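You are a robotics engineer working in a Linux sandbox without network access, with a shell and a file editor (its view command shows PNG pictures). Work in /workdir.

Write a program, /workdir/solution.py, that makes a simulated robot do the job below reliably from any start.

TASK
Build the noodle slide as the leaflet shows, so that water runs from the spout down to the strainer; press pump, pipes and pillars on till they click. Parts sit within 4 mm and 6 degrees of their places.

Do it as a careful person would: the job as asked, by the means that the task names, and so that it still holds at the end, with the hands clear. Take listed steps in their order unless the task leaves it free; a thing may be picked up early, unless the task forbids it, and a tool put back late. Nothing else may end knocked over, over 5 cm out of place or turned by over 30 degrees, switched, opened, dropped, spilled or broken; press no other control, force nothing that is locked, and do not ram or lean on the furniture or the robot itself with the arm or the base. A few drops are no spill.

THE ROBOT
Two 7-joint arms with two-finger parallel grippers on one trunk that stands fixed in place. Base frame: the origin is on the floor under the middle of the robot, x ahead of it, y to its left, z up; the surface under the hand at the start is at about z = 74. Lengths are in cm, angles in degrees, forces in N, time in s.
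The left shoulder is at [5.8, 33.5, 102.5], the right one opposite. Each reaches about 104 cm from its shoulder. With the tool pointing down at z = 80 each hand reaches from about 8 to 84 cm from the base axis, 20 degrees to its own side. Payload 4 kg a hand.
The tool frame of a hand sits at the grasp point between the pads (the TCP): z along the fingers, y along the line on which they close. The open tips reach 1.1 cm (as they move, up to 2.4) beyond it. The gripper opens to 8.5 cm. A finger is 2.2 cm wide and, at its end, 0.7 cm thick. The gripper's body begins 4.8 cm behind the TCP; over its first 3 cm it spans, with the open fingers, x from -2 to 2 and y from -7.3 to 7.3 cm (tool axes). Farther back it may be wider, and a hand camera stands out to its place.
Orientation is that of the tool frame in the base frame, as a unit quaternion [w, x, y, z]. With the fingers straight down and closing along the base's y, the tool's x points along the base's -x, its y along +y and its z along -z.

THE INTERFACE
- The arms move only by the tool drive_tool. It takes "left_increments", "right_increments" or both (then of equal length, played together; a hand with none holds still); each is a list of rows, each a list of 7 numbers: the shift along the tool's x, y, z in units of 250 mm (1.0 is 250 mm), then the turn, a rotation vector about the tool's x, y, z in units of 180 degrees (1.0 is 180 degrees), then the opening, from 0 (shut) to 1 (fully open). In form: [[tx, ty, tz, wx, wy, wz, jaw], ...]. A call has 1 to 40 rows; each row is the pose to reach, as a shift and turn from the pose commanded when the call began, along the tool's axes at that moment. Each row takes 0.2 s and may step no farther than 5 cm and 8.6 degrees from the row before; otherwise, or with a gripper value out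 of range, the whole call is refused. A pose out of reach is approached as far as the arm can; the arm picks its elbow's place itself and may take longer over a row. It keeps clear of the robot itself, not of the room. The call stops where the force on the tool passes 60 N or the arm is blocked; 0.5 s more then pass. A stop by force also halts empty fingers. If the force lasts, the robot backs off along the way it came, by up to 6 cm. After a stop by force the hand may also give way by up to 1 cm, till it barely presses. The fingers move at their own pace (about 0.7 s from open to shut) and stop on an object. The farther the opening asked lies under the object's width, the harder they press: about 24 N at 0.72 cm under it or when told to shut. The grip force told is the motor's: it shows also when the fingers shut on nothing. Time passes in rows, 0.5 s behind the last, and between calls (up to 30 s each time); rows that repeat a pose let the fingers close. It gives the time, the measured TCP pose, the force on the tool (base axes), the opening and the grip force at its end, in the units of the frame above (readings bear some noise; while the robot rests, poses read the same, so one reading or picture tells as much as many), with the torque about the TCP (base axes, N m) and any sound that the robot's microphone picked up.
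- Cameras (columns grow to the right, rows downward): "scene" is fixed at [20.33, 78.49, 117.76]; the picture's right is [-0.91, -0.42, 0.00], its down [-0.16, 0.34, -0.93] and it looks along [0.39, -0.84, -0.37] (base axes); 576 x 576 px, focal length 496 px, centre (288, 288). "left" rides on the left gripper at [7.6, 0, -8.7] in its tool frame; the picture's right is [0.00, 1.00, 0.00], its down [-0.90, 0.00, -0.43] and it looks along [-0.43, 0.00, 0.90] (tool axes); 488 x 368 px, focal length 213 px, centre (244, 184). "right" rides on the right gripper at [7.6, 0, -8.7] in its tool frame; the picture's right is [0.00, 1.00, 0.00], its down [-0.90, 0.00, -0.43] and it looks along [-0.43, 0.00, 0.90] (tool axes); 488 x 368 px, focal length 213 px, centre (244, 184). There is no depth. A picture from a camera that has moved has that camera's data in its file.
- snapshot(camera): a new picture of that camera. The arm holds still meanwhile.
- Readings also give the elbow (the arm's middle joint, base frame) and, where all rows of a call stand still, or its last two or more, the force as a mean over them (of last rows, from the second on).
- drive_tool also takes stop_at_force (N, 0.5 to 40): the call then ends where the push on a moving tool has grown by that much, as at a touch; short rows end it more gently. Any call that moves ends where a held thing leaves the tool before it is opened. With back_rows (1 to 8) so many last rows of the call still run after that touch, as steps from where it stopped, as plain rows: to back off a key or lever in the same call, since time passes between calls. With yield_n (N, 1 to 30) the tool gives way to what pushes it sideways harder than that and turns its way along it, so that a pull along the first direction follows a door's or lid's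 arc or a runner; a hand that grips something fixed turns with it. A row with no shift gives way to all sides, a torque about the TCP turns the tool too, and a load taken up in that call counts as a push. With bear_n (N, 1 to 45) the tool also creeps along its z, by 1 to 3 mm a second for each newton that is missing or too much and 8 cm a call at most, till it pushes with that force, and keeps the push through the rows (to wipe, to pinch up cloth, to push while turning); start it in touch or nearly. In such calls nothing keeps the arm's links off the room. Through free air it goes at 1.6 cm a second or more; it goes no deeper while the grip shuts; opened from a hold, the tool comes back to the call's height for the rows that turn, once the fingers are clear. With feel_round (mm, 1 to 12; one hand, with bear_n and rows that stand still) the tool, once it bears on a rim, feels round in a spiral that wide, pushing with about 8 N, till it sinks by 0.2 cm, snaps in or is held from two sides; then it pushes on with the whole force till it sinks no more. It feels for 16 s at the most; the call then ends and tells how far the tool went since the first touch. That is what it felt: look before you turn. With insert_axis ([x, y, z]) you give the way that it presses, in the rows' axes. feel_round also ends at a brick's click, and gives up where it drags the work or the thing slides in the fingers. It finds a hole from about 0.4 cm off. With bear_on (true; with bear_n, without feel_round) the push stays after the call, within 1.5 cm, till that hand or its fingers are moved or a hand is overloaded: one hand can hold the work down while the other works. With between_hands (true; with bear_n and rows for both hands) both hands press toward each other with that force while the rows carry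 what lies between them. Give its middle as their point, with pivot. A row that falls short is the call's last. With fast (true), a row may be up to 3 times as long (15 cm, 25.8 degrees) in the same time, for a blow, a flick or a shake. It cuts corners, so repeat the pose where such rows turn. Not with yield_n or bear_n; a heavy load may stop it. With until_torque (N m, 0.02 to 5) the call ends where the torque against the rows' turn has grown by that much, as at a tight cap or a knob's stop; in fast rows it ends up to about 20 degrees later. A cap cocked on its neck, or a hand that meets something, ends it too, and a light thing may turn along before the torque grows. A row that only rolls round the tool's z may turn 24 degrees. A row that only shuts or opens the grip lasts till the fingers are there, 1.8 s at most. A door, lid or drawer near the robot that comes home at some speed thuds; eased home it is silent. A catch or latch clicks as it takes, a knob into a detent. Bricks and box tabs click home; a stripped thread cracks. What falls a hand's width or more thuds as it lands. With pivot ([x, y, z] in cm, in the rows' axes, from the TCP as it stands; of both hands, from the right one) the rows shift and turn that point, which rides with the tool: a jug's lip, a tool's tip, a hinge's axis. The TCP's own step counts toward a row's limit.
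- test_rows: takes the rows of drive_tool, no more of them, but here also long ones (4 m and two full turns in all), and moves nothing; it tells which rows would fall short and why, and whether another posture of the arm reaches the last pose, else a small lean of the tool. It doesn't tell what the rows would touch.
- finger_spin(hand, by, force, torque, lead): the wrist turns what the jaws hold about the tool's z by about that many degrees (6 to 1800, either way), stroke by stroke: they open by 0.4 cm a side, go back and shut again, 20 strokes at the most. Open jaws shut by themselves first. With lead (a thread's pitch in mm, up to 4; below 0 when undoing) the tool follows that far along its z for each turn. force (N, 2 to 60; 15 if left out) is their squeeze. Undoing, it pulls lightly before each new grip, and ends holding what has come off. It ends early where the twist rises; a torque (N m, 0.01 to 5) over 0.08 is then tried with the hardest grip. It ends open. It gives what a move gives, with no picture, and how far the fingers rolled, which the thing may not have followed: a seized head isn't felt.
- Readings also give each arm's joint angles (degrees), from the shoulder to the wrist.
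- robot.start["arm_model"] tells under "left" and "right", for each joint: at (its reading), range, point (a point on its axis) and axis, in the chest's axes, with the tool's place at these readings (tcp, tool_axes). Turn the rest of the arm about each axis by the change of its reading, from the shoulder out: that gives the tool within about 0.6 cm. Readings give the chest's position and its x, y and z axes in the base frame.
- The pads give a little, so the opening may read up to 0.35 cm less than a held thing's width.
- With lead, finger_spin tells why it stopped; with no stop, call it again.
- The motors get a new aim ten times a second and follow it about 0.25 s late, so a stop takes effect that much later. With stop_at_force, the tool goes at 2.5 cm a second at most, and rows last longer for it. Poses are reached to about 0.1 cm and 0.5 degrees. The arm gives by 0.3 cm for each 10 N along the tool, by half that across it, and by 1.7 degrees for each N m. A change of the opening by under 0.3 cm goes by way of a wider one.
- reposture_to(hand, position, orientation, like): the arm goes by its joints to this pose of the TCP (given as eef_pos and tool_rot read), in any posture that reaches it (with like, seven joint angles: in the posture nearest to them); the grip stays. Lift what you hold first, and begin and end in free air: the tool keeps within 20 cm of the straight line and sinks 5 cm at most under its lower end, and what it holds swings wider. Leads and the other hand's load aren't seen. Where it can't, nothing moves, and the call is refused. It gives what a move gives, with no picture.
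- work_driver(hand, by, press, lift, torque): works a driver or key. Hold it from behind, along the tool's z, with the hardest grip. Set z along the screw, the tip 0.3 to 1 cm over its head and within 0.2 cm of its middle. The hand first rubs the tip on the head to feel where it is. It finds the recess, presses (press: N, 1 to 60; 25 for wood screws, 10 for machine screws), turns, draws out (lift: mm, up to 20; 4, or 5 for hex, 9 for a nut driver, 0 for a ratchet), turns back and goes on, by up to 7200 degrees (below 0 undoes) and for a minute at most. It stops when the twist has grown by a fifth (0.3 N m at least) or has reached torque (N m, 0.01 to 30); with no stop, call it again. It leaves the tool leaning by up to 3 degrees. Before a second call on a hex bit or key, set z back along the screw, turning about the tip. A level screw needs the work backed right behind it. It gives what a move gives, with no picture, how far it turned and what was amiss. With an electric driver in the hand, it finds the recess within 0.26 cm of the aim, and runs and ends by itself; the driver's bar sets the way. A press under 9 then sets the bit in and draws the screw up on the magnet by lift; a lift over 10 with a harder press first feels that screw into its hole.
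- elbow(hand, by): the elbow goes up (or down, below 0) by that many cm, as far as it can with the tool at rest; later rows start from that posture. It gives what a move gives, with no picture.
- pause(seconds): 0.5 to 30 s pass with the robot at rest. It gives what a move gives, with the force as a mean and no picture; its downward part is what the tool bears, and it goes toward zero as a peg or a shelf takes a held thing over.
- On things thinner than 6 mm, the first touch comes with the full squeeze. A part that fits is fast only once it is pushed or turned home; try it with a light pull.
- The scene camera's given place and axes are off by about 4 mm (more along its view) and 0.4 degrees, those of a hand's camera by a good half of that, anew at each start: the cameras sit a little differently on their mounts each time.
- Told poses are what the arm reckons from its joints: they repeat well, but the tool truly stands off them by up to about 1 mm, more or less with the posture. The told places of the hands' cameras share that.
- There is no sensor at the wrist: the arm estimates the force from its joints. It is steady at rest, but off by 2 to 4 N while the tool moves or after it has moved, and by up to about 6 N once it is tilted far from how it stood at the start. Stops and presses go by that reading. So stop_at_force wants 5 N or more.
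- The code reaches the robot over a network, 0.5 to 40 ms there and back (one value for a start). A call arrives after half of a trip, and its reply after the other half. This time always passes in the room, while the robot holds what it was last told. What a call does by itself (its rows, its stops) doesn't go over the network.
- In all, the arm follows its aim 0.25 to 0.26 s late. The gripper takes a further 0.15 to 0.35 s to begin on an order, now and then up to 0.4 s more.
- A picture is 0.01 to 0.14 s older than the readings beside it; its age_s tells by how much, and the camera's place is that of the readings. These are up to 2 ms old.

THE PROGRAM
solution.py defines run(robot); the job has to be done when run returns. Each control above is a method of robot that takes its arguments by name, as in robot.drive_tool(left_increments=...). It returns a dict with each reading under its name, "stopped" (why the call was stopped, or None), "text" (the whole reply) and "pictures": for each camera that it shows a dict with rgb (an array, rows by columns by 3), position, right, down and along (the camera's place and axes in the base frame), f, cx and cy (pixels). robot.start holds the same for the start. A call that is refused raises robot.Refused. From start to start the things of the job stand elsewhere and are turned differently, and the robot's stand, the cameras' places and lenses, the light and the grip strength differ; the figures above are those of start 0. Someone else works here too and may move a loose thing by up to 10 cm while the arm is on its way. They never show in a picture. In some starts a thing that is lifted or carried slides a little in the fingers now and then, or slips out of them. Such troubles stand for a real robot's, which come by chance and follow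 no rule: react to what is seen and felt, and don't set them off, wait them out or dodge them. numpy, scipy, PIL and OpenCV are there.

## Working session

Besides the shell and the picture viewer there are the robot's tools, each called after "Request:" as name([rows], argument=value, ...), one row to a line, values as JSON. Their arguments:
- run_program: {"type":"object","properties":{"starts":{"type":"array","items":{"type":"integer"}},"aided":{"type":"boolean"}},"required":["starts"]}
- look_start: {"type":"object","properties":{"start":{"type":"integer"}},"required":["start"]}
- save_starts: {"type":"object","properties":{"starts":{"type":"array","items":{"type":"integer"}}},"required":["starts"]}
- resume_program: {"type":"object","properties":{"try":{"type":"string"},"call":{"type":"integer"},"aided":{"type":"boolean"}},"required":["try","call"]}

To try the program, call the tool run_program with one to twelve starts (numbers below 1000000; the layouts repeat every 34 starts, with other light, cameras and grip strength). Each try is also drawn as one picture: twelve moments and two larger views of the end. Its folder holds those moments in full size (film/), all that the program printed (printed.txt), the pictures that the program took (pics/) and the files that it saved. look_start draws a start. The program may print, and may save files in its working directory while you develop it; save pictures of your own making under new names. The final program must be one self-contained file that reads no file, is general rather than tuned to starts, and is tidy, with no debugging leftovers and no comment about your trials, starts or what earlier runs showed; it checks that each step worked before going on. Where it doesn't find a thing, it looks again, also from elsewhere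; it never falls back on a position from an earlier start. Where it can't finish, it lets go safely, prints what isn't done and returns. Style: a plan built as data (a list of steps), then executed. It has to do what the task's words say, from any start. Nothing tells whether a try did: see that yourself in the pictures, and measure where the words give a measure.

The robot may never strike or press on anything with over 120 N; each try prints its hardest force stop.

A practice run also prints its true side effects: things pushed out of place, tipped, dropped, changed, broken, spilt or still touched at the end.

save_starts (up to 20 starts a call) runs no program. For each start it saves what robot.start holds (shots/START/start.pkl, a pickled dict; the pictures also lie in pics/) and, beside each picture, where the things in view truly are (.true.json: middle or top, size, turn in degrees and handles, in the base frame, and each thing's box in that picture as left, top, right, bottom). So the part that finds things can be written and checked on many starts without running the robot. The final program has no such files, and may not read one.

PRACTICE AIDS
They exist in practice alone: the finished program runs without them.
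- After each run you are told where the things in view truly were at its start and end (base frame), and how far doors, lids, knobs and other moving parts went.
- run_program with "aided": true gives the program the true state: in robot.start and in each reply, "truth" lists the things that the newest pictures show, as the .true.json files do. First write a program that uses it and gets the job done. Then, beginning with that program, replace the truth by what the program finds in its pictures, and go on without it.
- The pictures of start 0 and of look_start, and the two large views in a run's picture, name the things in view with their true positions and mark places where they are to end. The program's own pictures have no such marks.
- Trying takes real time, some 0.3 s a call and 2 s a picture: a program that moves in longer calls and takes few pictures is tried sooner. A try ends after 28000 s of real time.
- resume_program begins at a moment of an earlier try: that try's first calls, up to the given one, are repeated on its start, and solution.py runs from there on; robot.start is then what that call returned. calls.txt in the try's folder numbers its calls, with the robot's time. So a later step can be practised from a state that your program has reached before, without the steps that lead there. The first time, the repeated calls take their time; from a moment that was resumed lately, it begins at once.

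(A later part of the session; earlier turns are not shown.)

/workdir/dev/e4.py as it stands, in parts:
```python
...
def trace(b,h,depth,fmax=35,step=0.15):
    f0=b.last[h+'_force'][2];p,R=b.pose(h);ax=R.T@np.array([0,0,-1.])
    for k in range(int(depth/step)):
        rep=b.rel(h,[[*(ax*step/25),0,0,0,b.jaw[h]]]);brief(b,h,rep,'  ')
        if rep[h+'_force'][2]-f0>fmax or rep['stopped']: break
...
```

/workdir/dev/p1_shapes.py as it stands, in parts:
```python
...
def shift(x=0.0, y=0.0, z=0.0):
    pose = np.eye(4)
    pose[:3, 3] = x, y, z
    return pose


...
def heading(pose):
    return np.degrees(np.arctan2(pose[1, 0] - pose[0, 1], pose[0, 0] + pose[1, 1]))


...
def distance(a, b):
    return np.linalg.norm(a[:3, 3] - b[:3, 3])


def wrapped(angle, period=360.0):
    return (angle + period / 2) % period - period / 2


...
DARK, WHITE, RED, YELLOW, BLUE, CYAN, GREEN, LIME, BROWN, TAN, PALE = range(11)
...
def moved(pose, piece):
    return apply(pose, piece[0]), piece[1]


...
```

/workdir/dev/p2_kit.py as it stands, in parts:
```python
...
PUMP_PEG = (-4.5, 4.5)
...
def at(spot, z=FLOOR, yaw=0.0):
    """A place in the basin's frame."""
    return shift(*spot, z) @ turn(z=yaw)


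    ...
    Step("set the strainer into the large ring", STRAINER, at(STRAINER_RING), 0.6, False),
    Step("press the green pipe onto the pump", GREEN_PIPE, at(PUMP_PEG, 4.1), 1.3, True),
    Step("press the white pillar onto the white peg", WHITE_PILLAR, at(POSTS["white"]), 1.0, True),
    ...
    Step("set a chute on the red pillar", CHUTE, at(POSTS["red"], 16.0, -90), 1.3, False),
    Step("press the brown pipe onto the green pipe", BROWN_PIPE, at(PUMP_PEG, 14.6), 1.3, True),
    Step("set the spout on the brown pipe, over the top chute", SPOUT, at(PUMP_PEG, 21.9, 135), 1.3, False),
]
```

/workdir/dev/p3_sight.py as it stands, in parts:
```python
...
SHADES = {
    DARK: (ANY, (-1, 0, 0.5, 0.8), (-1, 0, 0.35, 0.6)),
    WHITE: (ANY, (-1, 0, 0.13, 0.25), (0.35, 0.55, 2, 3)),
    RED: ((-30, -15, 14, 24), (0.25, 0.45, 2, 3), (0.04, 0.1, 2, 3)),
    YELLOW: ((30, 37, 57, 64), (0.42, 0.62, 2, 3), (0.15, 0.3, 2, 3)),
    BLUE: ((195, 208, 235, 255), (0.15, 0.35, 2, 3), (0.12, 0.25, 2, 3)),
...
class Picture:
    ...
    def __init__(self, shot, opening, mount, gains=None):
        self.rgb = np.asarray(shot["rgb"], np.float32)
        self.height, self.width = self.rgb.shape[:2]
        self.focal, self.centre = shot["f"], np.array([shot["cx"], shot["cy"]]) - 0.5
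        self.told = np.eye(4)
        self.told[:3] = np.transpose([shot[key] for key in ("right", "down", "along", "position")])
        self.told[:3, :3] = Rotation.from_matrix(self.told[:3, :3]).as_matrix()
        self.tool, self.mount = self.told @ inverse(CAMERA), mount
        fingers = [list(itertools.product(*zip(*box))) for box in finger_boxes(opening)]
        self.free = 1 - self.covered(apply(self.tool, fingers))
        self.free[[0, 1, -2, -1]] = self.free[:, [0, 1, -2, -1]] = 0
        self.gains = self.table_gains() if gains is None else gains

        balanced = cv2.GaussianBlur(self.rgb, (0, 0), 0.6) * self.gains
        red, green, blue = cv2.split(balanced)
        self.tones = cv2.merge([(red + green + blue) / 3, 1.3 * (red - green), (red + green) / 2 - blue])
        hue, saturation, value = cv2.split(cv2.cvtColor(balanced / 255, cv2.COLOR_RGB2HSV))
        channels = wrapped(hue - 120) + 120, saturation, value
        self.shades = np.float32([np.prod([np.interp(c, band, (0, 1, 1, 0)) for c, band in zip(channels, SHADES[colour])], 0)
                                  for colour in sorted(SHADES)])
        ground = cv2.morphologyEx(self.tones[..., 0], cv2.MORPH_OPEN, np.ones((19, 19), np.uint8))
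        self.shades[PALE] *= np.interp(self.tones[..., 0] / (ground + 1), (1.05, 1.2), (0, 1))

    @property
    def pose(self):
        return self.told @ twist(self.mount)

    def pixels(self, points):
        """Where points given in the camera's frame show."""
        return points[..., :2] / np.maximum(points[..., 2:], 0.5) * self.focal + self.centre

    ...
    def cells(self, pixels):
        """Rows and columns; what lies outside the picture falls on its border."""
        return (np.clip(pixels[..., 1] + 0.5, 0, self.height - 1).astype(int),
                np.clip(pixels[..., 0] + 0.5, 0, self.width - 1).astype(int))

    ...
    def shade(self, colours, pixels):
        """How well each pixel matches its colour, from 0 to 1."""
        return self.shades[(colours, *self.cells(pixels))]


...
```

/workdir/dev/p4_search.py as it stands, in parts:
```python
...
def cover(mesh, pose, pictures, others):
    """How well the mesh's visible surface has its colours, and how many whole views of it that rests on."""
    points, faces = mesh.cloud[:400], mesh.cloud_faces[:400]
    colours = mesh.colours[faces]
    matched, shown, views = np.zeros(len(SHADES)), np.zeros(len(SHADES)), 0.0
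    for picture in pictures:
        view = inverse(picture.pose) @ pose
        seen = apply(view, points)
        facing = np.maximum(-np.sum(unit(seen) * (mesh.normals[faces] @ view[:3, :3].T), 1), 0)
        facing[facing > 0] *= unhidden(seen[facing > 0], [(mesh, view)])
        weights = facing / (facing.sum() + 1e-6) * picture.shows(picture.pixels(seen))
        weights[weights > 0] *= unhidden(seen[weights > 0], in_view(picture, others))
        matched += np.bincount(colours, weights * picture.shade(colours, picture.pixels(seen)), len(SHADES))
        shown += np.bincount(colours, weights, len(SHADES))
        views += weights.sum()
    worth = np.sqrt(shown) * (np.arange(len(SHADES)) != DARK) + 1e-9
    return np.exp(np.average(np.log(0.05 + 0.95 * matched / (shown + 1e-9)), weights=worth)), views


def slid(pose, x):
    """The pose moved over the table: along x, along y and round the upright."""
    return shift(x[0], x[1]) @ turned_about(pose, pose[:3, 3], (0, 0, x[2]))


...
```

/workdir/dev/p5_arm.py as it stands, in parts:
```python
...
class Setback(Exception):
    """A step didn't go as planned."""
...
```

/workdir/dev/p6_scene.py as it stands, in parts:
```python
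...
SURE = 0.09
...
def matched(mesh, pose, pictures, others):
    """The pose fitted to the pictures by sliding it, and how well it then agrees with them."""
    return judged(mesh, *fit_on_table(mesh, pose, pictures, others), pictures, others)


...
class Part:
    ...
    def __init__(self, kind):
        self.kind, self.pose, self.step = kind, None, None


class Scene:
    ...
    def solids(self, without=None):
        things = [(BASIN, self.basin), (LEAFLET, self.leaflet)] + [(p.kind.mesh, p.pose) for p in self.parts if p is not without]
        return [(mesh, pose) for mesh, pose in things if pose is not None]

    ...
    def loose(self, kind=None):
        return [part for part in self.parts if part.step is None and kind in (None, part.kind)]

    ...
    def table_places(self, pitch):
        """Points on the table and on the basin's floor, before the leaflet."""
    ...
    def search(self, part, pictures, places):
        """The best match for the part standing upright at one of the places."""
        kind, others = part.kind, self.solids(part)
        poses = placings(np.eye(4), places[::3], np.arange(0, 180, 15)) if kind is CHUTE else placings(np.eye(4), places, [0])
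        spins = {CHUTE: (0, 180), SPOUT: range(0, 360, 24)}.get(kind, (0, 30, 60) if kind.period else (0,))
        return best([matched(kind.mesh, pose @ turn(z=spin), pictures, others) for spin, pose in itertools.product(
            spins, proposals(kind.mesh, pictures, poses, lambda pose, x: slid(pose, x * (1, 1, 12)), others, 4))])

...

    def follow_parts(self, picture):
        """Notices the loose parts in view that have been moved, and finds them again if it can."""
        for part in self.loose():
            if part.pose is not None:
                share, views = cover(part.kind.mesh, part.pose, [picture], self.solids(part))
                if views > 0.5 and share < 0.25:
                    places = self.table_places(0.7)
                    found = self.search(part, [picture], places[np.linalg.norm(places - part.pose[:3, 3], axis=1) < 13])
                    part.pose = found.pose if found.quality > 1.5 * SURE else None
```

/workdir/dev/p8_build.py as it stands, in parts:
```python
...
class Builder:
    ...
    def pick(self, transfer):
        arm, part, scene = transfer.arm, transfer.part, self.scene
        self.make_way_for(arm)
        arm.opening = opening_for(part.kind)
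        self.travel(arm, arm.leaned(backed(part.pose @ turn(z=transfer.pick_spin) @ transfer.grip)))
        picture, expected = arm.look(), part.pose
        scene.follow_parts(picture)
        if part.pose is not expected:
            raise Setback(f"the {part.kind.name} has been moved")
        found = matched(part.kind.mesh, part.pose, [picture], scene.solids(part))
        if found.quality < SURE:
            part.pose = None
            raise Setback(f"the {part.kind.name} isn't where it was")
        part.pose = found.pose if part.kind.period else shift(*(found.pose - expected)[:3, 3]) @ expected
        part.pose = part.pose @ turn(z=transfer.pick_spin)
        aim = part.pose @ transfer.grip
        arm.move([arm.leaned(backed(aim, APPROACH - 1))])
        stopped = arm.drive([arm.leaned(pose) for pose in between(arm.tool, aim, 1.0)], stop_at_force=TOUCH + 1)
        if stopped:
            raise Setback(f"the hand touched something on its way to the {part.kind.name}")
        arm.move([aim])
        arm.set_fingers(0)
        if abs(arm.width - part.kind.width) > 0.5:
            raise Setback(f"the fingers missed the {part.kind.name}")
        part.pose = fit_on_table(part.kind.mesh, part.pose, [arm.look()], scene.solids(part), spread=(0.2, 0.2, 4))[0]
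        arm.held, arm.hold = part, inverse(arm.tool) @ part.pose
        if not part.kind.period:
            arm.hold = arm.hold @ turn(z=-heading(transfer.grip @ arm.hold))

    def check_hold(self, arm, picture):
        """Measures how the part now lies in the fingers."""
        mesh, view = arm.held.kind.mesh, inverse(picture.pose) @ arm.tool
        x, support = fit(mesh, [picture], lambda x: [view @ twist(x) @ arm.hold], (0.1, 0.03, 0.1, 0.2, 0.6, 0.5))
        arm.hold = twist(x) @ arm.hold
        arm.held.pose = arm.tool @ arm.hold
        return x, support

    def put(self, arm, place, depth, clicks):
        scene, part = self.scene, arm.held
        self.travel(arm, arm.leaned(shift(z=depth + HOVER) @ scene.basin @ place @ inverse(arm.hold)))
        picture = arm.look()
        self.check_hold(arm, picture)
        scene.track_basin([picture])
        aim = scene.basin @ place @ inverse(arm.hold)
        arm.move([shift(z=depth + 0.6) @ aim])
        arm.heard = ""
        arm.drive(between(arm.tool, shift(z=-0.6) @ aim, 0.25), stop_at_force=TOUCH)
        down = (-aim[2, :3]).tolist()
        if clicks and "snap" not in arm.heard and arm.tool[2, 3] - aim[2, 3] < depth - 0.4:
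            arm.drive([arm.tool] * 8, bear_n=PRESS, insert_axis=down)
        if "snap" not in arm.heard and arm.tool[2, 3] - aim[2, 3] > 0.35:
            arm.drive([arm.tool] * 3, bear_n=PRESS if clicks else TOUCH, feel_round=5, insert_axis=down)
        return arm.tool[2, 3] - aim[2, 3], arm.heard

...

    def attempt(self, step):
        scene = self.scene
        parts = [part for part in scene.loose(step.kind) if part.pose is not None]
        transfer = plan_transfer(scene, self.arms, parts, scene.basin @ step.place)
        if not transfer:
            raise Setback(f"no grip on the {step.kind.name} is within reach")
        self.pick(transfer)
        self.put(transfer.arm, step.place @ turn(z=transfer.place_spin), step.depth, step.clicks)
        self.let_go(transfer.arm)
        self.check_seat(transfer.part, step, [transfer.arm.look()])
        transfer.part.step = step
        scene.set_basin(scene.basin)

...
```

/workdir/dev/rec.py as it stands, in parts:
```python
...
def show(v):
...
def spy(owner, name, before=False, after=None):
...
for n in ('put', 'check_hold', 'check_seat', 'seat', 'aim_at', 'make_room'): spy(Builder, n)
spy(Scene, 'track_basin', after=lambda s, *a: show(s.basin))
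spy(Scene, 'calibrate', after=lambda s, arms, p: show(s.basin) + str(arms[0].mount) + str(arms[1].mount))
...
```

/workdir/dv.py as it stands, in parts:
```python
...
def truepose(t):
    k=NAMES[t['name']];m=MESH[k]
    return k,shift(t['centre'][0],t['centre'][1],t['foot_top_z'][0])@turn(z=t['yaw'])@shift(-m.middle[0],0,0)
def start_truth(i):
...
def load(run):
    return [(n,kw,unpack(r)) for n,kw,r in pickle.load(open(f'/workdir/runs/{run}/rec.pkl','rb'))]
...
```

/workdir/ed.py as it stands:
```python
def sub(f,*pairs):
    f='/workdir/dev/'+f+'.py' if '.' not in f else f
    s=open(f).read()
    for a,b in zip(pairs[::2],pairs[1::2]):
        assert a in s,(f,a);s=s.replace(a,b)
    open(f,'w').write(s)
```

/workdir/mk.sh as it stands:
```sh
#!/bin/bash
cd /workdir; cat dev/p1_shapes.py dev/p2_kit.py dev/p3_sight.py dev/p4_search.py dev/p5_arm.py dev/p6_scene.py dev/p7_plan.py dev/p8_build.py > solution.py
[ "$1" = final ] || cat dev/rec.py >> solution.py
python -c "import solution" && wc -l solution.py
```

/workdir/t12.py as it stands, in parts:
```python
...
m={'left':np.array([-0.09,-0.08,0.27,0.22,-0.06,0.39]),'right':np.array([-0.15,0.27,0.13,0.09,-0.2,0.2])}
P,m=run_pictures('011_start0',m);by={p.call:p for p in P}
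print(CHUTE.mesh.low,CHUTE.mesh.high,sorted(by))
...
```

```bash
cd /workdir && python - <<'EOF'
from ed import *
sub('p3_sight','''        self.shades[PALE] *= np.interp(self.tones[..., 0] / (ground + 1), (1.05, 1.2), (0, 1))
''','''        self.shades[PALE] *= np.interp(self.tones[..., 0] / (ground + 1), (1.05, 1.2), (0, 1))
        self.glare = np.float32(np.interp(value, (0.84, 0.95), (0, 0.55)) * (saturation < 0.4))
''')
sub('p4_search','''        matched += np.bincount(colours, weights * picture.shade(colours, picture.pixels(seen)), len(SHADES))
''','''        washed_out = picture.glare[picture.cells(picture.pixels(seen))] * np.isin(colours, (TAN, LIME))
        matched += np.bincount(colours, weights * np.maximum(picture.shade(colours, picture.pixels(seen)), washed_out), len(SHADES))
''')
s=open('dev/p6_scene.py').read()
s=s[:s.index('    def follow_parts')]+'''    def relocate(self, part, picture):
        """Refits a loose part in the picture; where it isn't at its place, searches round about."""
        found = matched(part.kind.mesh, part.pose, [picture], self.solids(part))
        if found.quality < 2 * SURE:
            places = self.table_places(0.7)
            other = self.search(part, [picture], places[np.linalg.norm(places - part.pose[:3, 3], axis=1) < 13])
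            if other.quality > 1.5 * max(found.quality, SURE):
                found = other
        part.pose = found.pose if found.quality > 0.7 * SURE else None

    def follow_parts(self, picture):
        """Notices the loose parts in view that have been moved."""
        for part in self.loose():
            if part.pose is not None and not part.held:
                share, views = cover(part.kind.mesh, part.pose, [picture], self.solids(part))
                if views > 0.5 and share < 0.25:
                    self.relocate(part, picture)
'''
s=s.replace("self.kind, self.pose, self.step = kind, None, None","self.kind, self.pose, self.step, self.held = kind, None, None, False")
open('dev/p6_scene.py','w').write(s)
sub('p8_build','''        scene.follow_parts(picture)
        if part.pose is not expected:
            raise Setback(f"the {part.kind.name} has been moved")
        found = matched(part.kind.mesh, part.pose, [picture], scene.solids(part))
        if found.quality < SURE:
            part.pose = None
            raise Setback(f"the {part.kind.name} isn't where it was")
        part.pose = found.pose if part.kind.period else shift(*(found.pose - expected)[:3, 3]) @ expected
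''','''        scene.relocate(part, picture)
        scene.follow_parts(picture)
        if part.pose is None or distance(part.pose, expected) > 1:
            raise Setback(f"the {part.kind.name} isn't where it was")
        yaw = wrapped(heading(part.pose) - heading(expected), part.kind.period) if part.kind.period else 0
        part.pose = slid(expected, (*(part.pose - expected)[:2, 3], yaw))
''','(0.1, 0.03, 0.1, 0.2, 0.6, 0.5))','(0.1, 0.03, 0.04, 0.2, 0.6, 0.5))',
'arm.tool[2, 3] - aim[2, 3] > 0.35:','arm.tool[2, 3] - aim[2, 3] > min(0.55 * depth, 0.7):',
'''    def attempt(self, step):
        scene = self.scene
        parts = [part for part in scene.loose(step.kind) if part.pose is not None]
''','''    def attempt(self, step):
        scene = self.scene
        parts = [part for part in scene.loose(step.kind) if part.pose is not None]
        if not parts:
            raise Setback(f"the {step.kind.name} isn't to be seen")
''')
sub('rec',"spy(Scene, 'track_basin'","spy(Scene, 'relocate', after=lambda s, p, *a: p.kind.name + show(p.pose))\nspy(Scene, 'track_basin'")
EOF
./mk.sh
```

```text
1207 solution.py
```

Request:
run_program(starts=[1,2], aided=true)

```text
start 1: the program ran to its end; ended at 542 s after 350 calls; force stops 0; side effects: none; picture: runs/012_start1/film.png
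truly, at the start (base frame, cm): green chute middle [45.4, 21.8, 76.4], turned -93.0 degrees; green chute middle [54.5, 23.8, 76.4], turned 91.0 degrees; green chute middle [62.3, 19.3, 76.4], turned -96.0 degrees; green chute middle [75.7, 27.9, 76.4], turned -70.0 degrees; blue filter sleeve middle [36.9, -9.0, 75.4], turned 127.0 degrees; water spout middle [38.3, 16.4, 75.6], turned 89.0 degrees; noodle strainer middle [47.9, -30.7, 76.0], turned 113.0 degrees; red relish pot middle [39.7, -42.8, 76.0], turned 46.0 degrees; red relish pot middle [51.0, -57.2, 76.0], turned 80.0 degrees; red pillar middle [65.2, -28.1, 82.4], turned 50.0 degrees; yellow pillar middle [68.3, -47.4, 80.4], turned -90.0 degrees; blue pillar middle [47.3, -44.7, 78.4], turned -12.0 degrees; white pillar middle [72.5, -41.8, 76.4], turned -108.0 degrees; little white pump middle [36.2, -34.6, 76.4], turned 134.0 degrees; long green pipe middle [57.5, -42.9, 79.9], turned -58.0 degrees; short brown pipe middle [64.6, -53.5, 78.3], turned 122.0 degrees
truly, at the end (base frame, cm): green chute middle [58.0, 0.3, 80.4], turned 178.0 degrees; green chute middle [64.6, -10.1, 84.4], turned 89.0 degrees; green chute middle [47.7, -6.2, 92.4], turned -90.0 degrees; green chute middle [54.3, -16.6, 88.4], turned -2.0 degrees; blue filter sleeve middle [51.8, -3.6, 76.0], turned 159.0 degrees; water spout middle [50.2, -1.9, 97.2], turned 133.0 degrees; noodle strainer middle [47.2, 1.6, 76.6], turned 65.0 degrees; red relish pot middle [59.6, -8.6, 76.6], turned 95.0 degrees; red relish pot middle [53.9, -10.7, 76.6], turned 170.0 degrees; red pillar middle [47.7, -6.4, 83.0], turned 89.0 degrees; yellow pillar middle [54.4, -16.6, 81.0], turned -92.0 degrees; blue pillar middle [64.6,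 -9.9, 79.0], turned -1.0 degrees; white pillar middle [58.0, 0.3, 77.0], turned 179.0 degrees; little white pump middle [51.8, -3.6, 77.0], turned 134.0 degrees; long green pipe middle [51.8, -3.6, 83.9], turned -20.0 degrees; short brown pipe middle [51.8, -3.5, 92.7], turned 141.0 degrees

start 2: the program ran to its end; ended at 535 s after 350 calls; force stops 0; side effects: none; picture: runs/012_start2/film.png
truly, at the start (base frame, cm): green chute middle [37.2, 39.9, 76.4], turned 118.0 degrees; green chute middle [48.6, 30.4, 76.4], turned 90.0 degrees; green chute middle [55.7, 40.8, 76.4], turned 87.0 degrees; green chute middle [64.0, 28.6, 76.4], turned 91.0 degrees; blue filter sleeve middle [38.3, -46.6, 75.4], turned -27.0 degrees; water spout middle [30.0, 13.8, 75.6], turned -137.0 degrees; noodle strainer middle [56.3, -40.3, 76.0], turned -175.0 degrees; red relish pot middle [40.4, -25.5, 76.0], turned 28.0 degrees; red relish pot middle [37.4, -35.0, 76.0], turned -84.0 degrees; red pillar middle [73.3, -17.9, 82.4], turned -4.0 degrees; yellow pillar middle [54.5, -24.1, 80.4], turned -17.0 degrees; blue pillar middle [67.2, -33.7, 78.4], turned -129.0 degrees; white pillar middle [81.1, -24.0, 76.4], turned -61.0 degrees; little white pump middle [33.1, -21.7, 76.4], turned -26.0 degrees; long green pipe middle [50.4, -30.1, 79.9], turned -101.0 degrees; short brown pipe middle [62.7, -19.3, 78.3], turned 86.0 degrees
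truly, at the end (base frame, cm): green chute middle [59.8, 0.1, 84.4], turned 91.0 degrees; green chute middle [42.8, 3.4, 92.4], turned -89.0 degrees; green chute middle [49.7, -6.7, 88.4], turned 1.0 degrees; green chute middle [53.0, 10.3, 80.4], turned -180.0 degrees; blue filter sleeve middle [46.8, 6.2, 76.0], turned -21.0 degrees; water spout middle [45.1, 7.8, 97.2], turned 135.0 degrees; noodle strainer middle [42.0, 11.1, 76.6], turned 147.0 degrees; red relish pot middle [49.2, -0.8, 76.6], turned -30.0 degrees; red relish pot middle [54.8, 1.4, 76.6], turned -46.0 degrees; red pillar middle [42.8, 3.3, 83.0], turned -1.0 degrees; yellow pillar middle [49.8, -6.8, 81.0], turned 0.0 degrees; blue pillar middle [59.8, 0.2, 79.0], turned -89.0 degrees; white pillar middle [52.8, 10.3, 77.0], turned -180.0 degrees; little white pump middle [46.8, 6.2, 77.0], turned 26.0 degrees; long green pipe middle [46.8, 6.2, 83.9], turned -57.0 degrees; short brown pipe middle [46.8, 6.2, 92.7], turned 72.0 degrees
```

```bash
cd /workdir; cat > t16.py <<'EOF'
import sys,re
# one line per step
for r in sys.argv[1:]:
    print('==',r);line=''
    for l in open(f'runs/{r}/trace.txt'):
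        l=l.rstrip();n=l.split(']')[0][1:]
        if ' attempt ' in l and '!!' not in l:
            if line: print(line)
            line=f'[{n}]'
        elif 'pick  T' in l:
            m=re.search(r'T\(([\d.]+) (\w)\w+ ([a-z ]+) <.*tilt(\d+)',l);line+=f' {m[3]} {m[2]}{m[4]}'
        elif 'check_hold' in l: line+=' hold'+re.sub(r'\s+',' ',l.split('->')[1]).rstrip()
        elif 'track_basin' in l: line+=' B'+re.sub(r'\s+',' ',l.split('->')[1]).replace(' 74. ]',']').replace(' lean0.0>','').rstrip()
        elif 'feel_round' in l: line+=' FEEL'
        elif 'bear_n' in l: line+=' BEAR'
        elif ' put ->' in l: line+=' put'+l.split('->')[1].split(')')[0]+')'
        elif 'check_seat' in l: line+=' seat'+re.sub(r'\s+',' ',l.split('->')[1]).rstrip()
        elif '!!' in l and 'attempt' in l or 'left the tool' in l or 'thud' in l or 'Error' in l: line+='\n    '+l[:200]
    print(line)
EOF
python t16.py 012_start1 012_start2
```

```text
== 012_start1
[43] pump r6 hold ([-0.04 -0.01 -0.02 0. -0.44 0. ] 0.45) B 0.58 <[56.52 -8.] yaw-0.0 put (0.12 snap) seat ([ 0. 0.01 0.13 0.07 0.38 -0.32] 0.29)
[62] blue sleeve l0 hold ([-0.07 0.01 0.01 -0.01 0.7 -0.09] 0.48) B 0.64 <[56.4 -8.01] yaw-0.1 put (-0.04 ) seat ([ 0.02 -0.04 0.05 -0.16 -0.6 0.89] 0.25)
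[81] red pot r0 hold ([-0.01 -0. -0.02 -0.08 0.18 -0.01] 0.61) B 0.50 <[56.5 -7.99] yaw-0.0 put (0.07 ) seat ([-0.07 -0.09 0.07 -1.53 0.52 0.24] 0.43)
[100] red pot r0 hold ([-0. -0. 0. -0.01 0.29 -0. ] 0.51) B 0.58 <[56.49 -7.98] yaw-0.0 put (0.07 ) seat ([-0.1 -0.07 0.02 -1.03 1.87 -0.14] 0.43)
[118] strainer r6 hold ([ 0.03 0.01 -0.05 0.08 -0.24 -0.05] 0.46) B 0.57 <[56.5 -7.97] yaw0.1 put (0.08 ) seat ([ 0.08 -0.08 0.24 0.41 -0.2 -0.52] 0.40)
[136] green pipe r0 hold ([-0.02 0. 0. -0.06 -0.48 -0.01] 0.60) B 0.53 <[56.5 -8.05] yaw0.0 put (-0.03 snap) seat ([-0.04 0.03 0.17 -0.67 0.96 0.16] 0.42)
[154] white pillar r12 hold ([-0.01 -0. 0.01 -0.01 -0.43 0.03] 0.51) B 0.58 <[56.51 -8.04] yaw-0.0 put (0.02 snap) seat ([0.19 0.09 0.16 0.42 0.47 0.63] 0.32)
[172] blue pillar r0 hold ([-0.01 0.01 0.01 -0.02 0.02 0.06] 0.58) B 0.50 <[56.47 -7.96] yaw-0.1 put (0.03 snap) seat ([ 0.13 -0.02 0.18 0.01 0.22 -0.33] 0.37)
[190] yellow pillar r0 hold ([-0.01 0.01 0.02 -0.25 -0.12 0.18] 0.59) B 0.52 <[56.51 -8.03] yaw-0.2 put (0.02 snap) seat ([ 0.11 0.07 0.21 0.26 0.21 -0.51] 0.43)
[208] red pillar r0 hold ([-0.01 -0.03 0.01 -0.2 0.06 -0.09] 0.72) B 0.50 <[56.52 -8.01] yaw-0.1 put (0.05 snap) seat ([ 0.1 -0.02 0.04 -0.1 -0.21 0.5 ] 0.45)
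[226] chute r0 hold ([-0.02 0.02 -0.09 -0.03 0.62 0.09] 0.40) B 0.49 <[56.51 -7.97] yaw-0.2 put (0.11 ) seat ([-0.05 0.05 0.35 -0.37 0.81 0.01] 0.39)
[244] chute r12 hold ([-0.03 -0.01 -0.08 -0. 0.82 0.16] 0.45) B 0.53 <[56.51 -8.07] yaw-0.3 put (0.14 ) seat ([ 0.28 0.01 0.44 0.17 0.03 -0.02] 0.43)
[262] chute l6 hold ([-0.01 -0.01 -0.05 0.02 0.56 -0.12] 0.45) B 0.44 <[56.47 -8.09] yaw-0.1 FEEL put (-0.01 ) seat ([ 0.14 -0.01 0.27 0.27 -0.73 -2.32] 0.38)
[282] chute l0 hold ([-0.03 -0.01 -0.04 0.02 0.61 -0.1 ] 0.48) B 0.27 <[56.27 -8.29] yaw-0.2 FEEL put (0.01 ) seat ([-0.07 -0.07 0.31 0.19 -0.51 -0.08] 0.45)
[301] brown pipe r0 hold ([-0.01 0.01 0. -0.02 -0.4 0. ] 0.48) B 0.42 <[56.16 -8.06] yaw-0.6 put (-0.12 snap) seat ([ 0.1 -0.02 -0.15 -0.02 0.19 0.09] 0.32)
[319] spout l0 hold ([ 0.01 0. 0. -0.01 0.03 -0.31] 0.52) B 0.41 <[56.14 -8.19] yaw-1.1 put (-0.35 ) seat ([ 0.04 -0.04 -0.24 -0.27 -0.05 -0.98] 0.43)
== 012_start2
[44] pump l0 hold ([-0.02 0. 0.01 -0.03 -0.54 -0.01] 0.48) B 0.69 <[51.49 1.95] yaw-0.1 put (-0.03 snap) seat ([-0.01 -0.01 -0.05 -0.33 0.02 -0.11] 0.33)
[62] blue sleeve r6 hold ([-0.02 0.01 0. -0.02 0.58 -0.06] 0.52) B 0.67 <[51.51 1.89] yaw-0.0 put (-0.00 ) seat ([ 0.01 -0. 0.05 -0.25 -0.14 0.61] 0.26)
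[81] red pot l0 hold ([-0.02 -0.02 0. -0.03 -0.37 0.02] 0.57) B 0.68 <[51.47 2.] yaw-0.1 put (-0.05 ) seat ([-0.03 -0.04 0.11 0.46 -0.39 -0.08] 0.42)
[100] red pot r6 hold ([-0.02 -0. 0.01 -0.06 0.04 0.06] 0.51) B 0.53 <[51.51 1.94] yaw-0.0 put (0.02 ) seat ([-0.18 -0.07 -0.02 0.45 -0.62 0.53] 0.34)
[119] strainer r24 hold ([-0.03 0.01 0.03 -0.03 -0.3 0.05] 0.46) B 0.44 <[51.55 1.88] yaw-0.2 FEEL put (-0.13 ) seat ([-0.12 -0.07 -0.05 2.06 -1.68 -0. ] 0.20)
[138] green pipe r0 hold ([-0.03 0.01 0. -0.11 -0.62 -0. ] 0.61) B 0.58 <[51.37 1.71] yaw0.4 put (-0.04 snap) seat ([-0.06 -0.08 0.13 -1.1 0.83 -0.42] 0.42)
[156] white pillar r12 hold ([ 0.01 -0. -0.01 -0.01 0.03 -0.07] 0.58) B 0.56 <[51.32 1.64] yaw0.5 FEEL put (0.12 snap) seat ([ 0.05 -0.1 0.41 -0.23 -0.47 -0.22] 0.34)
[175] blue pillar r0 hold ([-0.01 -0.01 0.02 -0.03 0.01 -0.05] 0.52) B 0.47 <[51.41 1.69] yaw0.5 put (0.03 snap) seat ([ 0.04 -0.09 0.1 -0.94 0.37 0.27] 0.30)
[193] yellow pillar r0 hold ([-0.03 0. 0.02 -0.06 -0.28 0.06] 0.51) B 0.52 <[51.36 1.7] yaw0.4 put (0.05 snap) seat ([ 0.1 -0.16 0.23 -0.89 0.36 0.2 ] 0.26)
[211] red pillar r0 hold ([-0.03 0.01 0.02 -0.24 -0.39 0.21] 0.51) B 0.47 <[51.34 1.68] yaw0.4 put (0.05 snap) seat ([ 0.06 -0.02 -0.04 -0.22 -0.14 -1.79] 0.32)
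[229] chute l0 hold ([-0.01 0. -0.07 -0. 0.36 -0.05] 0.44) B 0.45 <[51.36 1.79] yaw0.3 put (0.04 ) seat ([-0.03 0.02 0.26 -0.41 0.91 0.16] 0.42)
[248] chute l6 hold ([-0.01 -0.05 -0.07 0.01 0.17 0.14] 0.49) B 0.50 <[51.31 1.71] yaw0.6 put (0.05 ) seat ([-0.01 0.07 0.21 0.15 0.01 0.15] 0.41)
[266] chute l0 hold ([ 0.01 0.04 -0.07 0. 0.11 0.18] 0.50) B 0.48 <[51.37 1.68] yaw0.7 FEEL put (0.02 ) seat ([-0.05 0.04 0.21 -0.02 -1.3 0.37] 0.45)
[286] chute l0 hold ([-0.01 0.02 -0.05 0.01 0.26 -0.14] 0.49) B 0.33 <[51.3 1.72] yaw0.7 put (0.01 ) seat ([-0. -0.03 0.19 0.34 -1.1 0.27] 0.45)
[304] brown pipe r0 hold ([ 0.04 0. 0.01 -0.01 -0.68 0.01] 0.43) B 0.47 <[51.32 1.69] yaw0.4 put (-0.11 snap) seat ([ 0.03 0.01 -0.11 -0.18 0.56 -0.15] 0.18)
[322] spout r0 hold ([-0. 0. 0.02 -0.01 -0.11 -0.39] 0.59) B 0.42 <[51.28 1.63] yaw0.3 put (-0.21 ) seat ([-0.01 -0.03 -0.32 -0.26 0.14 -0.53] 0.30)
```

```bash
cd /workdir && python - <<'EOF'
from dv import *
for r in ('011_start0','012_start1','012_start2'):
    L=load(r);T={}
    for n,kw,rep in L[-14:]:
        for t in rep.get('truth') or []: T[t['name']+str(t['foot_top_z'][0])]=(t['foot_top_z'],t['tilt'])
    print(sorted(T.values()))
from ed import *
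sub('p2_kit','at(PUMP_PEG, 4.1)','at(PUMP_PEG, 4.0)','at(PUMP_PEG, 14.6)','at(PUMP_PEG, 14.45)','at(PUMP_PEG, 21.9, 135)','at(PUMP_PEG, 21.65, 135)')
EOF
./mk.sh
```

```text
[([74.6, 77.4], 0), ([74.6, 78.6], 0), ([74.6, 78.6], 0), ([74.6, 79.4], 0), ([74.6, 79.4], 0), ([74.6, 83.4], 0), ([74.6, 87.4], 0), ([74.6, 91.4], 0), ([78.0, 82.8], 0), ([78.0, 89.8], 0), ([82.0, 86.8], 0), ([86.0, 90.8], 0), ([88.4, 97.0], 0), ([90.0, 94.8], 0), ([95.6, 98.8], 0)]
[([74.6, 77.4], 0), ([74.6, 78.6], 0), ([74.6, 78.6], 0), ([74.6, 79.4], 0), ([74.6, 79.4], 0), ([74.6, 83.4], 0), ([74.6, 87.4], 0), ([74.6, 91.4], 0), ([78.0, 82.8], 0), ([78.0, 89.8], 0), ([82.0, 86.8], 0), ([86.0, 90.8], 0), ([88.4, 97.0], 0), ([90.0, 94.8], 0), ([95.6, 98.8], 0)]
[([74.6, 77.4], 0), ([74.6, 78.6], 0), ([74.6, 78.6], 0), ([74.6, 79.4], 0), ([74.6, 79.4], 0), ([74.6, 83.4], 0), ([74.6, 87.4], 0), ([74.6, 91.4], 0), ([78.0, 82.8], 0), ([78.0, 89.8], 0), ([82.0, 86.8], 0), ([86.0, 90.8], 0), ([88.4, 97.0], 0), ([90.0, 94.8], 0), ([95.6, 98.8], 0)]
1207 solution.py
```

Request:
run_program(starts=[4,5,6,7,8,10], aided=true)

```text
start 4: the program ran to its end; ended at 585 s after 377 calls; force stops 0; side effects: none; picture: runs/013_start4/film.png
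truly, at the start (base frame, cm): green chute middle [51.7, 22.8, 76.4], turned -85.0 degrees; green chute middle [58.6, 25.4, 76.4], turned 90.0 degrees; green chute middle [65.9, 27.9, 76.4], turned 89.0 degrees; green chute middle [81.6, 20.9, 76.4], turned -10.0 degrees; blue filter sleeve middle [43.1, -40.7, 75.4], turned -161.0 degrees; water spout middle [44.6, 18.1, 75.6], turned 103.0 degrees; noodle strainer middle [50.9, -25.3, 76.0], turned -67.0 degrees; red relish pot middle [83.3, -37.5, 76.0], turned 7.0 degrees; red relish pot middle [52.1, -51.6, 76.0], turned 138.0 degrees; red pillar middle [65.6, -31.1, 82.4], turned -70.0 degrees; yellow pillar middle [66.8, -24.3, 80.4], turned -160.0 degrees; blue pillar middle [67.6, -47.7, 78.4], turned -33.0 degrees; white pillar middle [53.1, -38.2, 76.4], turned 162.0 degrees; little white pump middle [73.1, -31.4, 76.4], turned -160.0 degrees; long green pipe middle [69.0, -39.8, 79.9], turned -85.0 degrees; short brown pipe middle [63.6, -39.5, 78.3], turned 118.0 degrees
truly, at the end (base frame, cm): green chute middle [59.7, -11.8, 88.4], turned 0.0 degrees; green chute middle [69.8, -4.9, 84.4], turned 90.0 degrees; green chute middle [62.9, 5.2, 80.4], turned -180.0 degrees; green chute middle [52.8, -1.7, 92.4], turned -90.0 degrees; blue filter sleeve middle [56.8, 1.2, 76.0], turned -161.0 degrees; water spout middle [55.1, 2.8, 97.2], turned 136.0 degrees; noodle strainer middle [52.0, 6.1, 76.6], turned 120.0 degrees; red relish pot middle [64.7, -3.6, 76.6], turned 22.0 degrees; red relish pot middle [59.1, -5.8, 76.6], turned -148.0 degrees; red pillar middle [52.8, -1.8, 83.0], turned -90.0 degrees; yellow pillar middle [59.8, -11.8, 81.0], turned -90.0 degrees; blue pillar middle [69.8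, -4.8, 79.0], turned 0.0 degrees; white pillar middle [62.8, 5.2, 77.0], turned -180.0 degrees; little white pump middle [56.8, 1.2, 77.0], turned -111.0 degrees; long green pipe middle [56.8, 1.2, 83.9], turned -44.0 degrees; short brown pipe middle [56.8, 1.2, 92.7], turned 129.0 degrees
set the strainer into the large ring: the fingers missed the strainer

start 5: the program ran to its end; ended at 576 s after 376 calls; force stops 0; side effects: none; picture: runs/013_start5/film.png
truly, at the start (base frame, cm): green chute middle [36.3, 18.6, 76.4], turned -96.0 degrees; green chute middle [50.4, 27.2, 76.4], turned 70.0 degrees; green chute middle [60.8, 24.8, 76.4], turned -91.0 degrees; green chute middle [73.5, 33.0, 76.4], turned 46.0 degrees; blue filter sleeve middle [43.2, -35.7, 75.4], turned 43.0 degrees; water spout middle [39.2, 33.3, 75.6], turned 25.0 degrees; noodle strainer middle [48.0, -23.8, 76.0], turned -86.0 degrees; red relish pot middle [70.7, -43.2, 76.0], turned 160.0 degrees; red relish pot middle [45.1, -44.4, 76.0], turned -8.0 degrees; red pillar middle [75.0, -3.4, 82.4], turned -52.0 degrees; yellow pillar middle [66.0, -22.7, 80.4], turned 129.0 degrees; blue pillar middle [50.8, -37.0, 78.4], turned -161.0 degrees; white pillar middle [38.0, -46.6, 76.4], turned 112.0 degrees; little white pump middle [60.7, -33.1, 76.4], turned 9.0 degrees; long green pipe middle [58.1, -26.7, 79.9], turned -72.0 degrees; short brown pipe middle [68.8, -35.2, 78.3], turned 41.0 degrees
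truly, at the end (base frame, cm): green chute middle [58.1, 5.2, 80.4], turned 180.0 degrees; green chute middle [47.9, -1.6, 92.4], turned -90.0 degrees; green chute middle [64.9, -5.0, 84.4], turned 90.0 degrees; green chute middle [54.7, -11.8, 88.4], turned 0.0 degrees; blue filter sleeve middle [52.0, 1.2, 76.0], turned 52.0 degrees; water spout middle [50.2, 2.9, 97.2], turned 136.0 degrees; noodle strainer middle [47.3, 6.2, 76.6], turned 161.0 degrees; red relish pot middle [59.9, -3.7, 76.6], turned -158.0 degrees; red relish pot middle [54.3, -5.9, 76.6], turned 62.0 degrees; red pillar middle [47.9, -1.7, 83.0], turned -90.0 degrees; yellow pillar middle [54.8, -11.8, 81.0], turned 89.0 degrees; blue pillar middle [64.9, -4.9, 79.0], turned -90.0 degrees; white pillar middle [58.0, 5.2, 77.0], turned 180.0 degrees; little white pump middle [51.9, 1.2, 77.0], turned 4.0 degrees; long green pipe middle [51.9, 1.2, 83.9], turned -43.0 degrees; short brown pipe middle [51.9, 1.2, 92.7], turned 46.0 degrees
set a red pot into the far ring: the fingers missed the red pot

start 6: the program ran to its end; ended at 539 s after 349 calls; force stops 0; side effects: none; picture: runs/013_start6/film.png
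truly, at the start (base frame, cm): green chute middle [40.7, 21.4, 76.4], turned -81.0 degrees; green chute middle [49.6, 19.8, 76.4], turned 90.0 degrees; green chute middle [56.5, 17.9, 76.4], turned -94.0 degrees; green chute middle [70.0, 30.2, 76.4], turned -91.0 degrees; blue filter sleeve middle [36.4, -39.2, 75.4], turned -21.0 degrees; water spout middle [32.8, 20.3, 75.6], turned 82.0 degrees; noodle strainer middle [63.4, -33.7, 76.0], turned -8.0 degrees; red relish pot middle [60.0, -50.8, 76.0], turned -174.0 degrees; red relish pot middle [33.4, -52.0, 76.0], turned -99.0 degrees; red pillar middle [51.1, -59.3, 82.4], turned 88.0 degrees; yellow pillar middle [43.6, -38.3, 80.4], turned -43.0 degrees; blue pillar middle [39.8, -54.0, 78.4], turned -99.0 degrees; white pillar middle [41.8, -26.8, 76.4], turned -137.0 degrees; little white pump middle [32.9, -6.4, 76.4], turned 127.0 degrees; long green pipe middle [57.6, -44.0, 79.9], turned -56.0 degrees; short brown pipe middle [71.3, -11.6, 78.3], turned -114.0 degrees
truly, at the end (base frame, cm): green chute middle [53.1, 0.4, 80.4], turned 180.0 degrees; green chute middle [49.7, -16.5, 88.4], turned -2.0 degrees; green chute middle [42.9, -6.3, 92.4], turned -90.0 degrees; green chute middle [59.9, -9.8, 84.4], turned 90.0 degrees; blue filter sleeve middle [46.9, -3.6, 76.0], turned 14.0 degrees; water spout middle [45.2, -1.8, 97.2], turned 135.0 degrees; noodle strainer middle [42.3, 1.5, 76.6], turned -51.0 degrees; red relish pot middle [49.2, -10.6, 76.6], turned -99.0 degrees; red relish pot middle [54.8, -8.4, 76.6], turned -35.0 degrees; red pillar middle [42.9, -6.4, 83.0], turned 90.0 degrees; yellow pillar middle [49.8, -16.5, 81.0], turned 0.0 degrees; blue pillar middle [59.9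, -9.7, 79.0], turned 0.0 degrees; white pillar middle [53.0, 0.5, 77.0], turned -90.0 degrees; little white pump middle [46.9, -3.5, 77.0], turned 145.0 degrees; long green pipe middle [46.9, -3.5, 83.9], turned -14.0 degrees; short brown pipe middle [46.9, -3.5, 92.7], turned -140.0 degrees

start 7: the program ran to its end; ended at 548 s after 349 calls; force stops 0; side effects: none; picture: runs/013_start7/film.png
truly, at the start (base frame, cm): green chute middle [41.9, 1.0, 76.4], turned -99.0 degrees; green chute middle [53.5, 18.9, 76.4], turned 83.0 degrees; green chute middle [62.1, 20.1, 76.4], turned -93.0 degrees; green chute middle [70.9, 20.1, 76.4], turned 77.0 degrees; blue filter sleeve middle [69.1, -38.6, 75.4], turned -51.0 degrees; water spout middle [45.0, 28.4, 75.6], turned 68.0 degrees; noodle strainer middle [48.3, -54.6, 76.0], turned 11.0 degrees; red relish pot middle [76.5, -40.1, 76.0], turned -6.0 degrees; red relish pot middle [44.3, -27.5, 76.0], turned 169.0 degrees; red pillar middle [86.3, -42.6, 82.4], turned -33.0 degrees; yellow pillar middle [46.1, -34.6, 80.4], turned 99.0 degrees; blue pillar middle [80.9, -23.4, 78.4], turned -72.0 degrees; white pillar middle [58.1, -33.1, 76.4], turned 117.0 degrees; little white pump middle [41.4, -41.8, 76.4], turned -97.0 degrees; long green pipe middle [60.9, -47.0, 79.9], turned -93.0 degrees; short brown pipe middle [74.0, -52.4, 78.3], turned 153.0 degrees
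truly, at the end (base frame, cm): green chute middle [69.3, -9.7, 84.4], turned 91.0 degrees; green chute middle [62.3, 0.3, 80.4], turned -179.0 degrees; green chute middle [59.3, -16.7, 88.4], turned 1.0 degrees; green chute middle [52.2, -6.7, 92.4], turned -90.0 degrees; blue filter sleeve middle [56.2, -3.8, 76.0], turned -61.0 degrees; noodle strainer middle [51.4, 1.1, 76.6], turned -5.0 degrees; red relish pot middle [64.3, -8.5, 76.6], turned -1.0 degrees; red relish pot middle [58.7, -10.8, 76.6], turned 179.0 degrees; red pillar middle [52.2, -6.8, 83.0], turned 1.0 degrees; yellow pillar middle [59.4, -16.8, 81.0], turned 91.0 degrees; white pillar middle [62.2, 0.3, 77.0], turned 91.0 degrees; little white pump middle [56.2, -3.8, 77.0], turned -111.0 degrees; long green pipe middle [56.2, -3.8, 83.9], turned -41.0 degrees; short brown pipe middle [56.2, -3.8, 92.7], turned 173.0 degrees

start 8: the program ran to its end; ended at 552 s after 349 calls; force stops 0; side effects: none; picture: runs/013_start8/film.png
truly, at the start (base frame, cm): green chute middle [46.8, 23.7, 76.4], turned -94.0 degrees; green chute middle [54.2, 19.8, 76.4], turned 94.0 degrees; green chute middle [61.1, 21.9, 76.4], turned -93.0 degrees; green chute middle [79.5, 27.6, 76.4], turned 65.0 degrees; blue filter sleeve middle [67.0, -51.7, 75.4], turned -42.0 degrees; water spout middle [38.5, 28.9, 75.6], turned 124.0 degrees; noodle strainer middle [47.0, -32.9, 76.0], turned 31.0 degrees; red relish pot middle [52.6, -45.8, 76.0], turned -128.0 degrees; red relish pot middle [44.0, -46.4, 76.0], turned 85.0 degrees; red pillar middle [37.7, -31.0, 82.4], turned 125.0 degrees; yellow pillar middle [78.3, -47.2, 80.4], turned -136.0 degrees; blue pillar middle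 [75.2, -11.8, 78.4], turned 160.0 degrees; white pillar middle [36.1, -40.4, 76.4], turned -59.0 degrees; little white pump middle [75.3, -32.6, 76.4], turned 123.0 degrees; long green pipe middle [61.9, -41.5, 79.9], turned -97.0 degrees; short brown pipe middle [64.1, -32.9, 78.3], turned 161.0 degrees
truly, at the end (base frame, cm): green chute middle [65.0, -9.7, 84.4], turned 90.0 degrees; green chute middle [48.0, -6.3, 92.4], turned -90.0 degrees; green chute middle [54.8, -16.5, 88.4], turned 0.0 degrees; green chute middle [58.2, 0.5, 80.4], turned -180.0 degrees; blue filter sleeve middle [52.0, -3.5, 76.0], turned -35.0 degrees; water spout middle [50.4, -1.8, 97.2], turned 135.0 degrees; noodle strainer middle [47.4, 1.5, 76.6], turned -21.0 degrees; red relish pot middle [60.0, -8.4, 76.6], turned -88.0 degrees; red relish pot middle [54.3, -10.6, 76.6], turned 164.0 degrees; red pillar middle [48.0, -6.4, 83.0], turned 90.0 degrees; yellow pillar middle [54.9, -16.5, 81.0], turned -90.0 degrees; blue pillar middle [65.0, -9.6, 79.0], turned -180.0 degrees; white pillar middle [58.1, 0.5, 77.0], turned 90.0 degrees; little white pump middle [52.0, -3.5, 77.0], turned 127.0 degrees; long green pipe middle [52.0, -3.5, 83.9], turned -60.0 degrees; short brown pipe middle [52.0, -3.5, 92.7], turned 167.0 degrees

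start 10: the program ran to its end; ended at 527 s after 348 calls; force stops 0; side effects: none; picture: runs/013_start10/film.png
truly, at the start (base frame, cm): green chute middle [39.1, 34.7, 76.4], turned 113.0 degrees; green chute middle [49.8, 26.0, 76.4], turned 90.0 degrees; green chute middle [57.2, 28.2, 76.4], turned -84.0 degrees; green chute middle [71.8, 34.3, 76.4], turned -30.0 degrees; blue filter sleeve middle [37.3, -46.7, 75.4], turned -114.0 degrees; water spout middle [30.9, 1.0, 75.6], turned 157.0 degrees; noodle strainer middle [48.7, -24.1, 76.0], turned 166.0 degrees; red relish pot middle [58.2, -49.9, 76.0], turned -157.0 degrees; red relish pot middle [37.1, -38.4, 76.0], turned -49.0 degrees; red pillar middle [62.4, -30.1, 82.4], turned -60.0 degrees; yellow pillar middle [52.3, -32.6, 80.4], turned 18.0 degrees; blue pillar middle [33.1, -26.9, 78.4], turned -53.0 degrees; white pillar middle [70.7, -34.6, 76.4], turned -7.0 degrees; little white pump middle [31.9, -7.3, 76.4], turned -101.0 degrees; long green pipe middle [63.1, -39.1, 79.9], turned -122.0 degrees; short brown pipe middle [75.9, -39.1, 78.3], turned 15.0 degrees
truly, at the end (base frame, cm): green chute middle [53.2, 5.5, 80.4], turned -179.0 degrees; green chute middle [49.8, -11.5, 88.4], turned 0.0 degrees; green chute middle [43.0, -1.4, 92.4], turned -90.0 degrees; green chute middle [60.0, -4.7, 84.4], turned 90.0 degrees; blue filter sleeve middle [47.0, 1.5, 76.0], turned -97.0 degrees; water spout middle [45.3, 3.1, 97.2], turned 137.0 degrees; noodle strainer middle [42.4, 6.5, 76.6], turned 67.0 degrees; red relish pot middle [49.3, -5.6, 76.6], turned -78.0 degrees; red relish pot middle [54.9, -3.4, 76.6], turned -4.0 degrees; red pillar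 middle [43.0, -1.4, 83.0], turned -90.0 degrees; yellow pillar middle [49.9, -11.5, 81.0], turned 89.0 degrees; blue pillar middle [60.0, -4.7, 79.0], turned -1.0 degrees; white pillar middle [53.1, 5.5, 77.0], turned -1.0 degrees; little white pump middle [47.0, 1.5, 77.0], turned -56.0 degrees; long green pipe middle [47.0, 1.5, 83.9], turned -55.0 degrees; short brown pipe middle [47.0, 1.5, 92.7], turned 23.0 degrees
```

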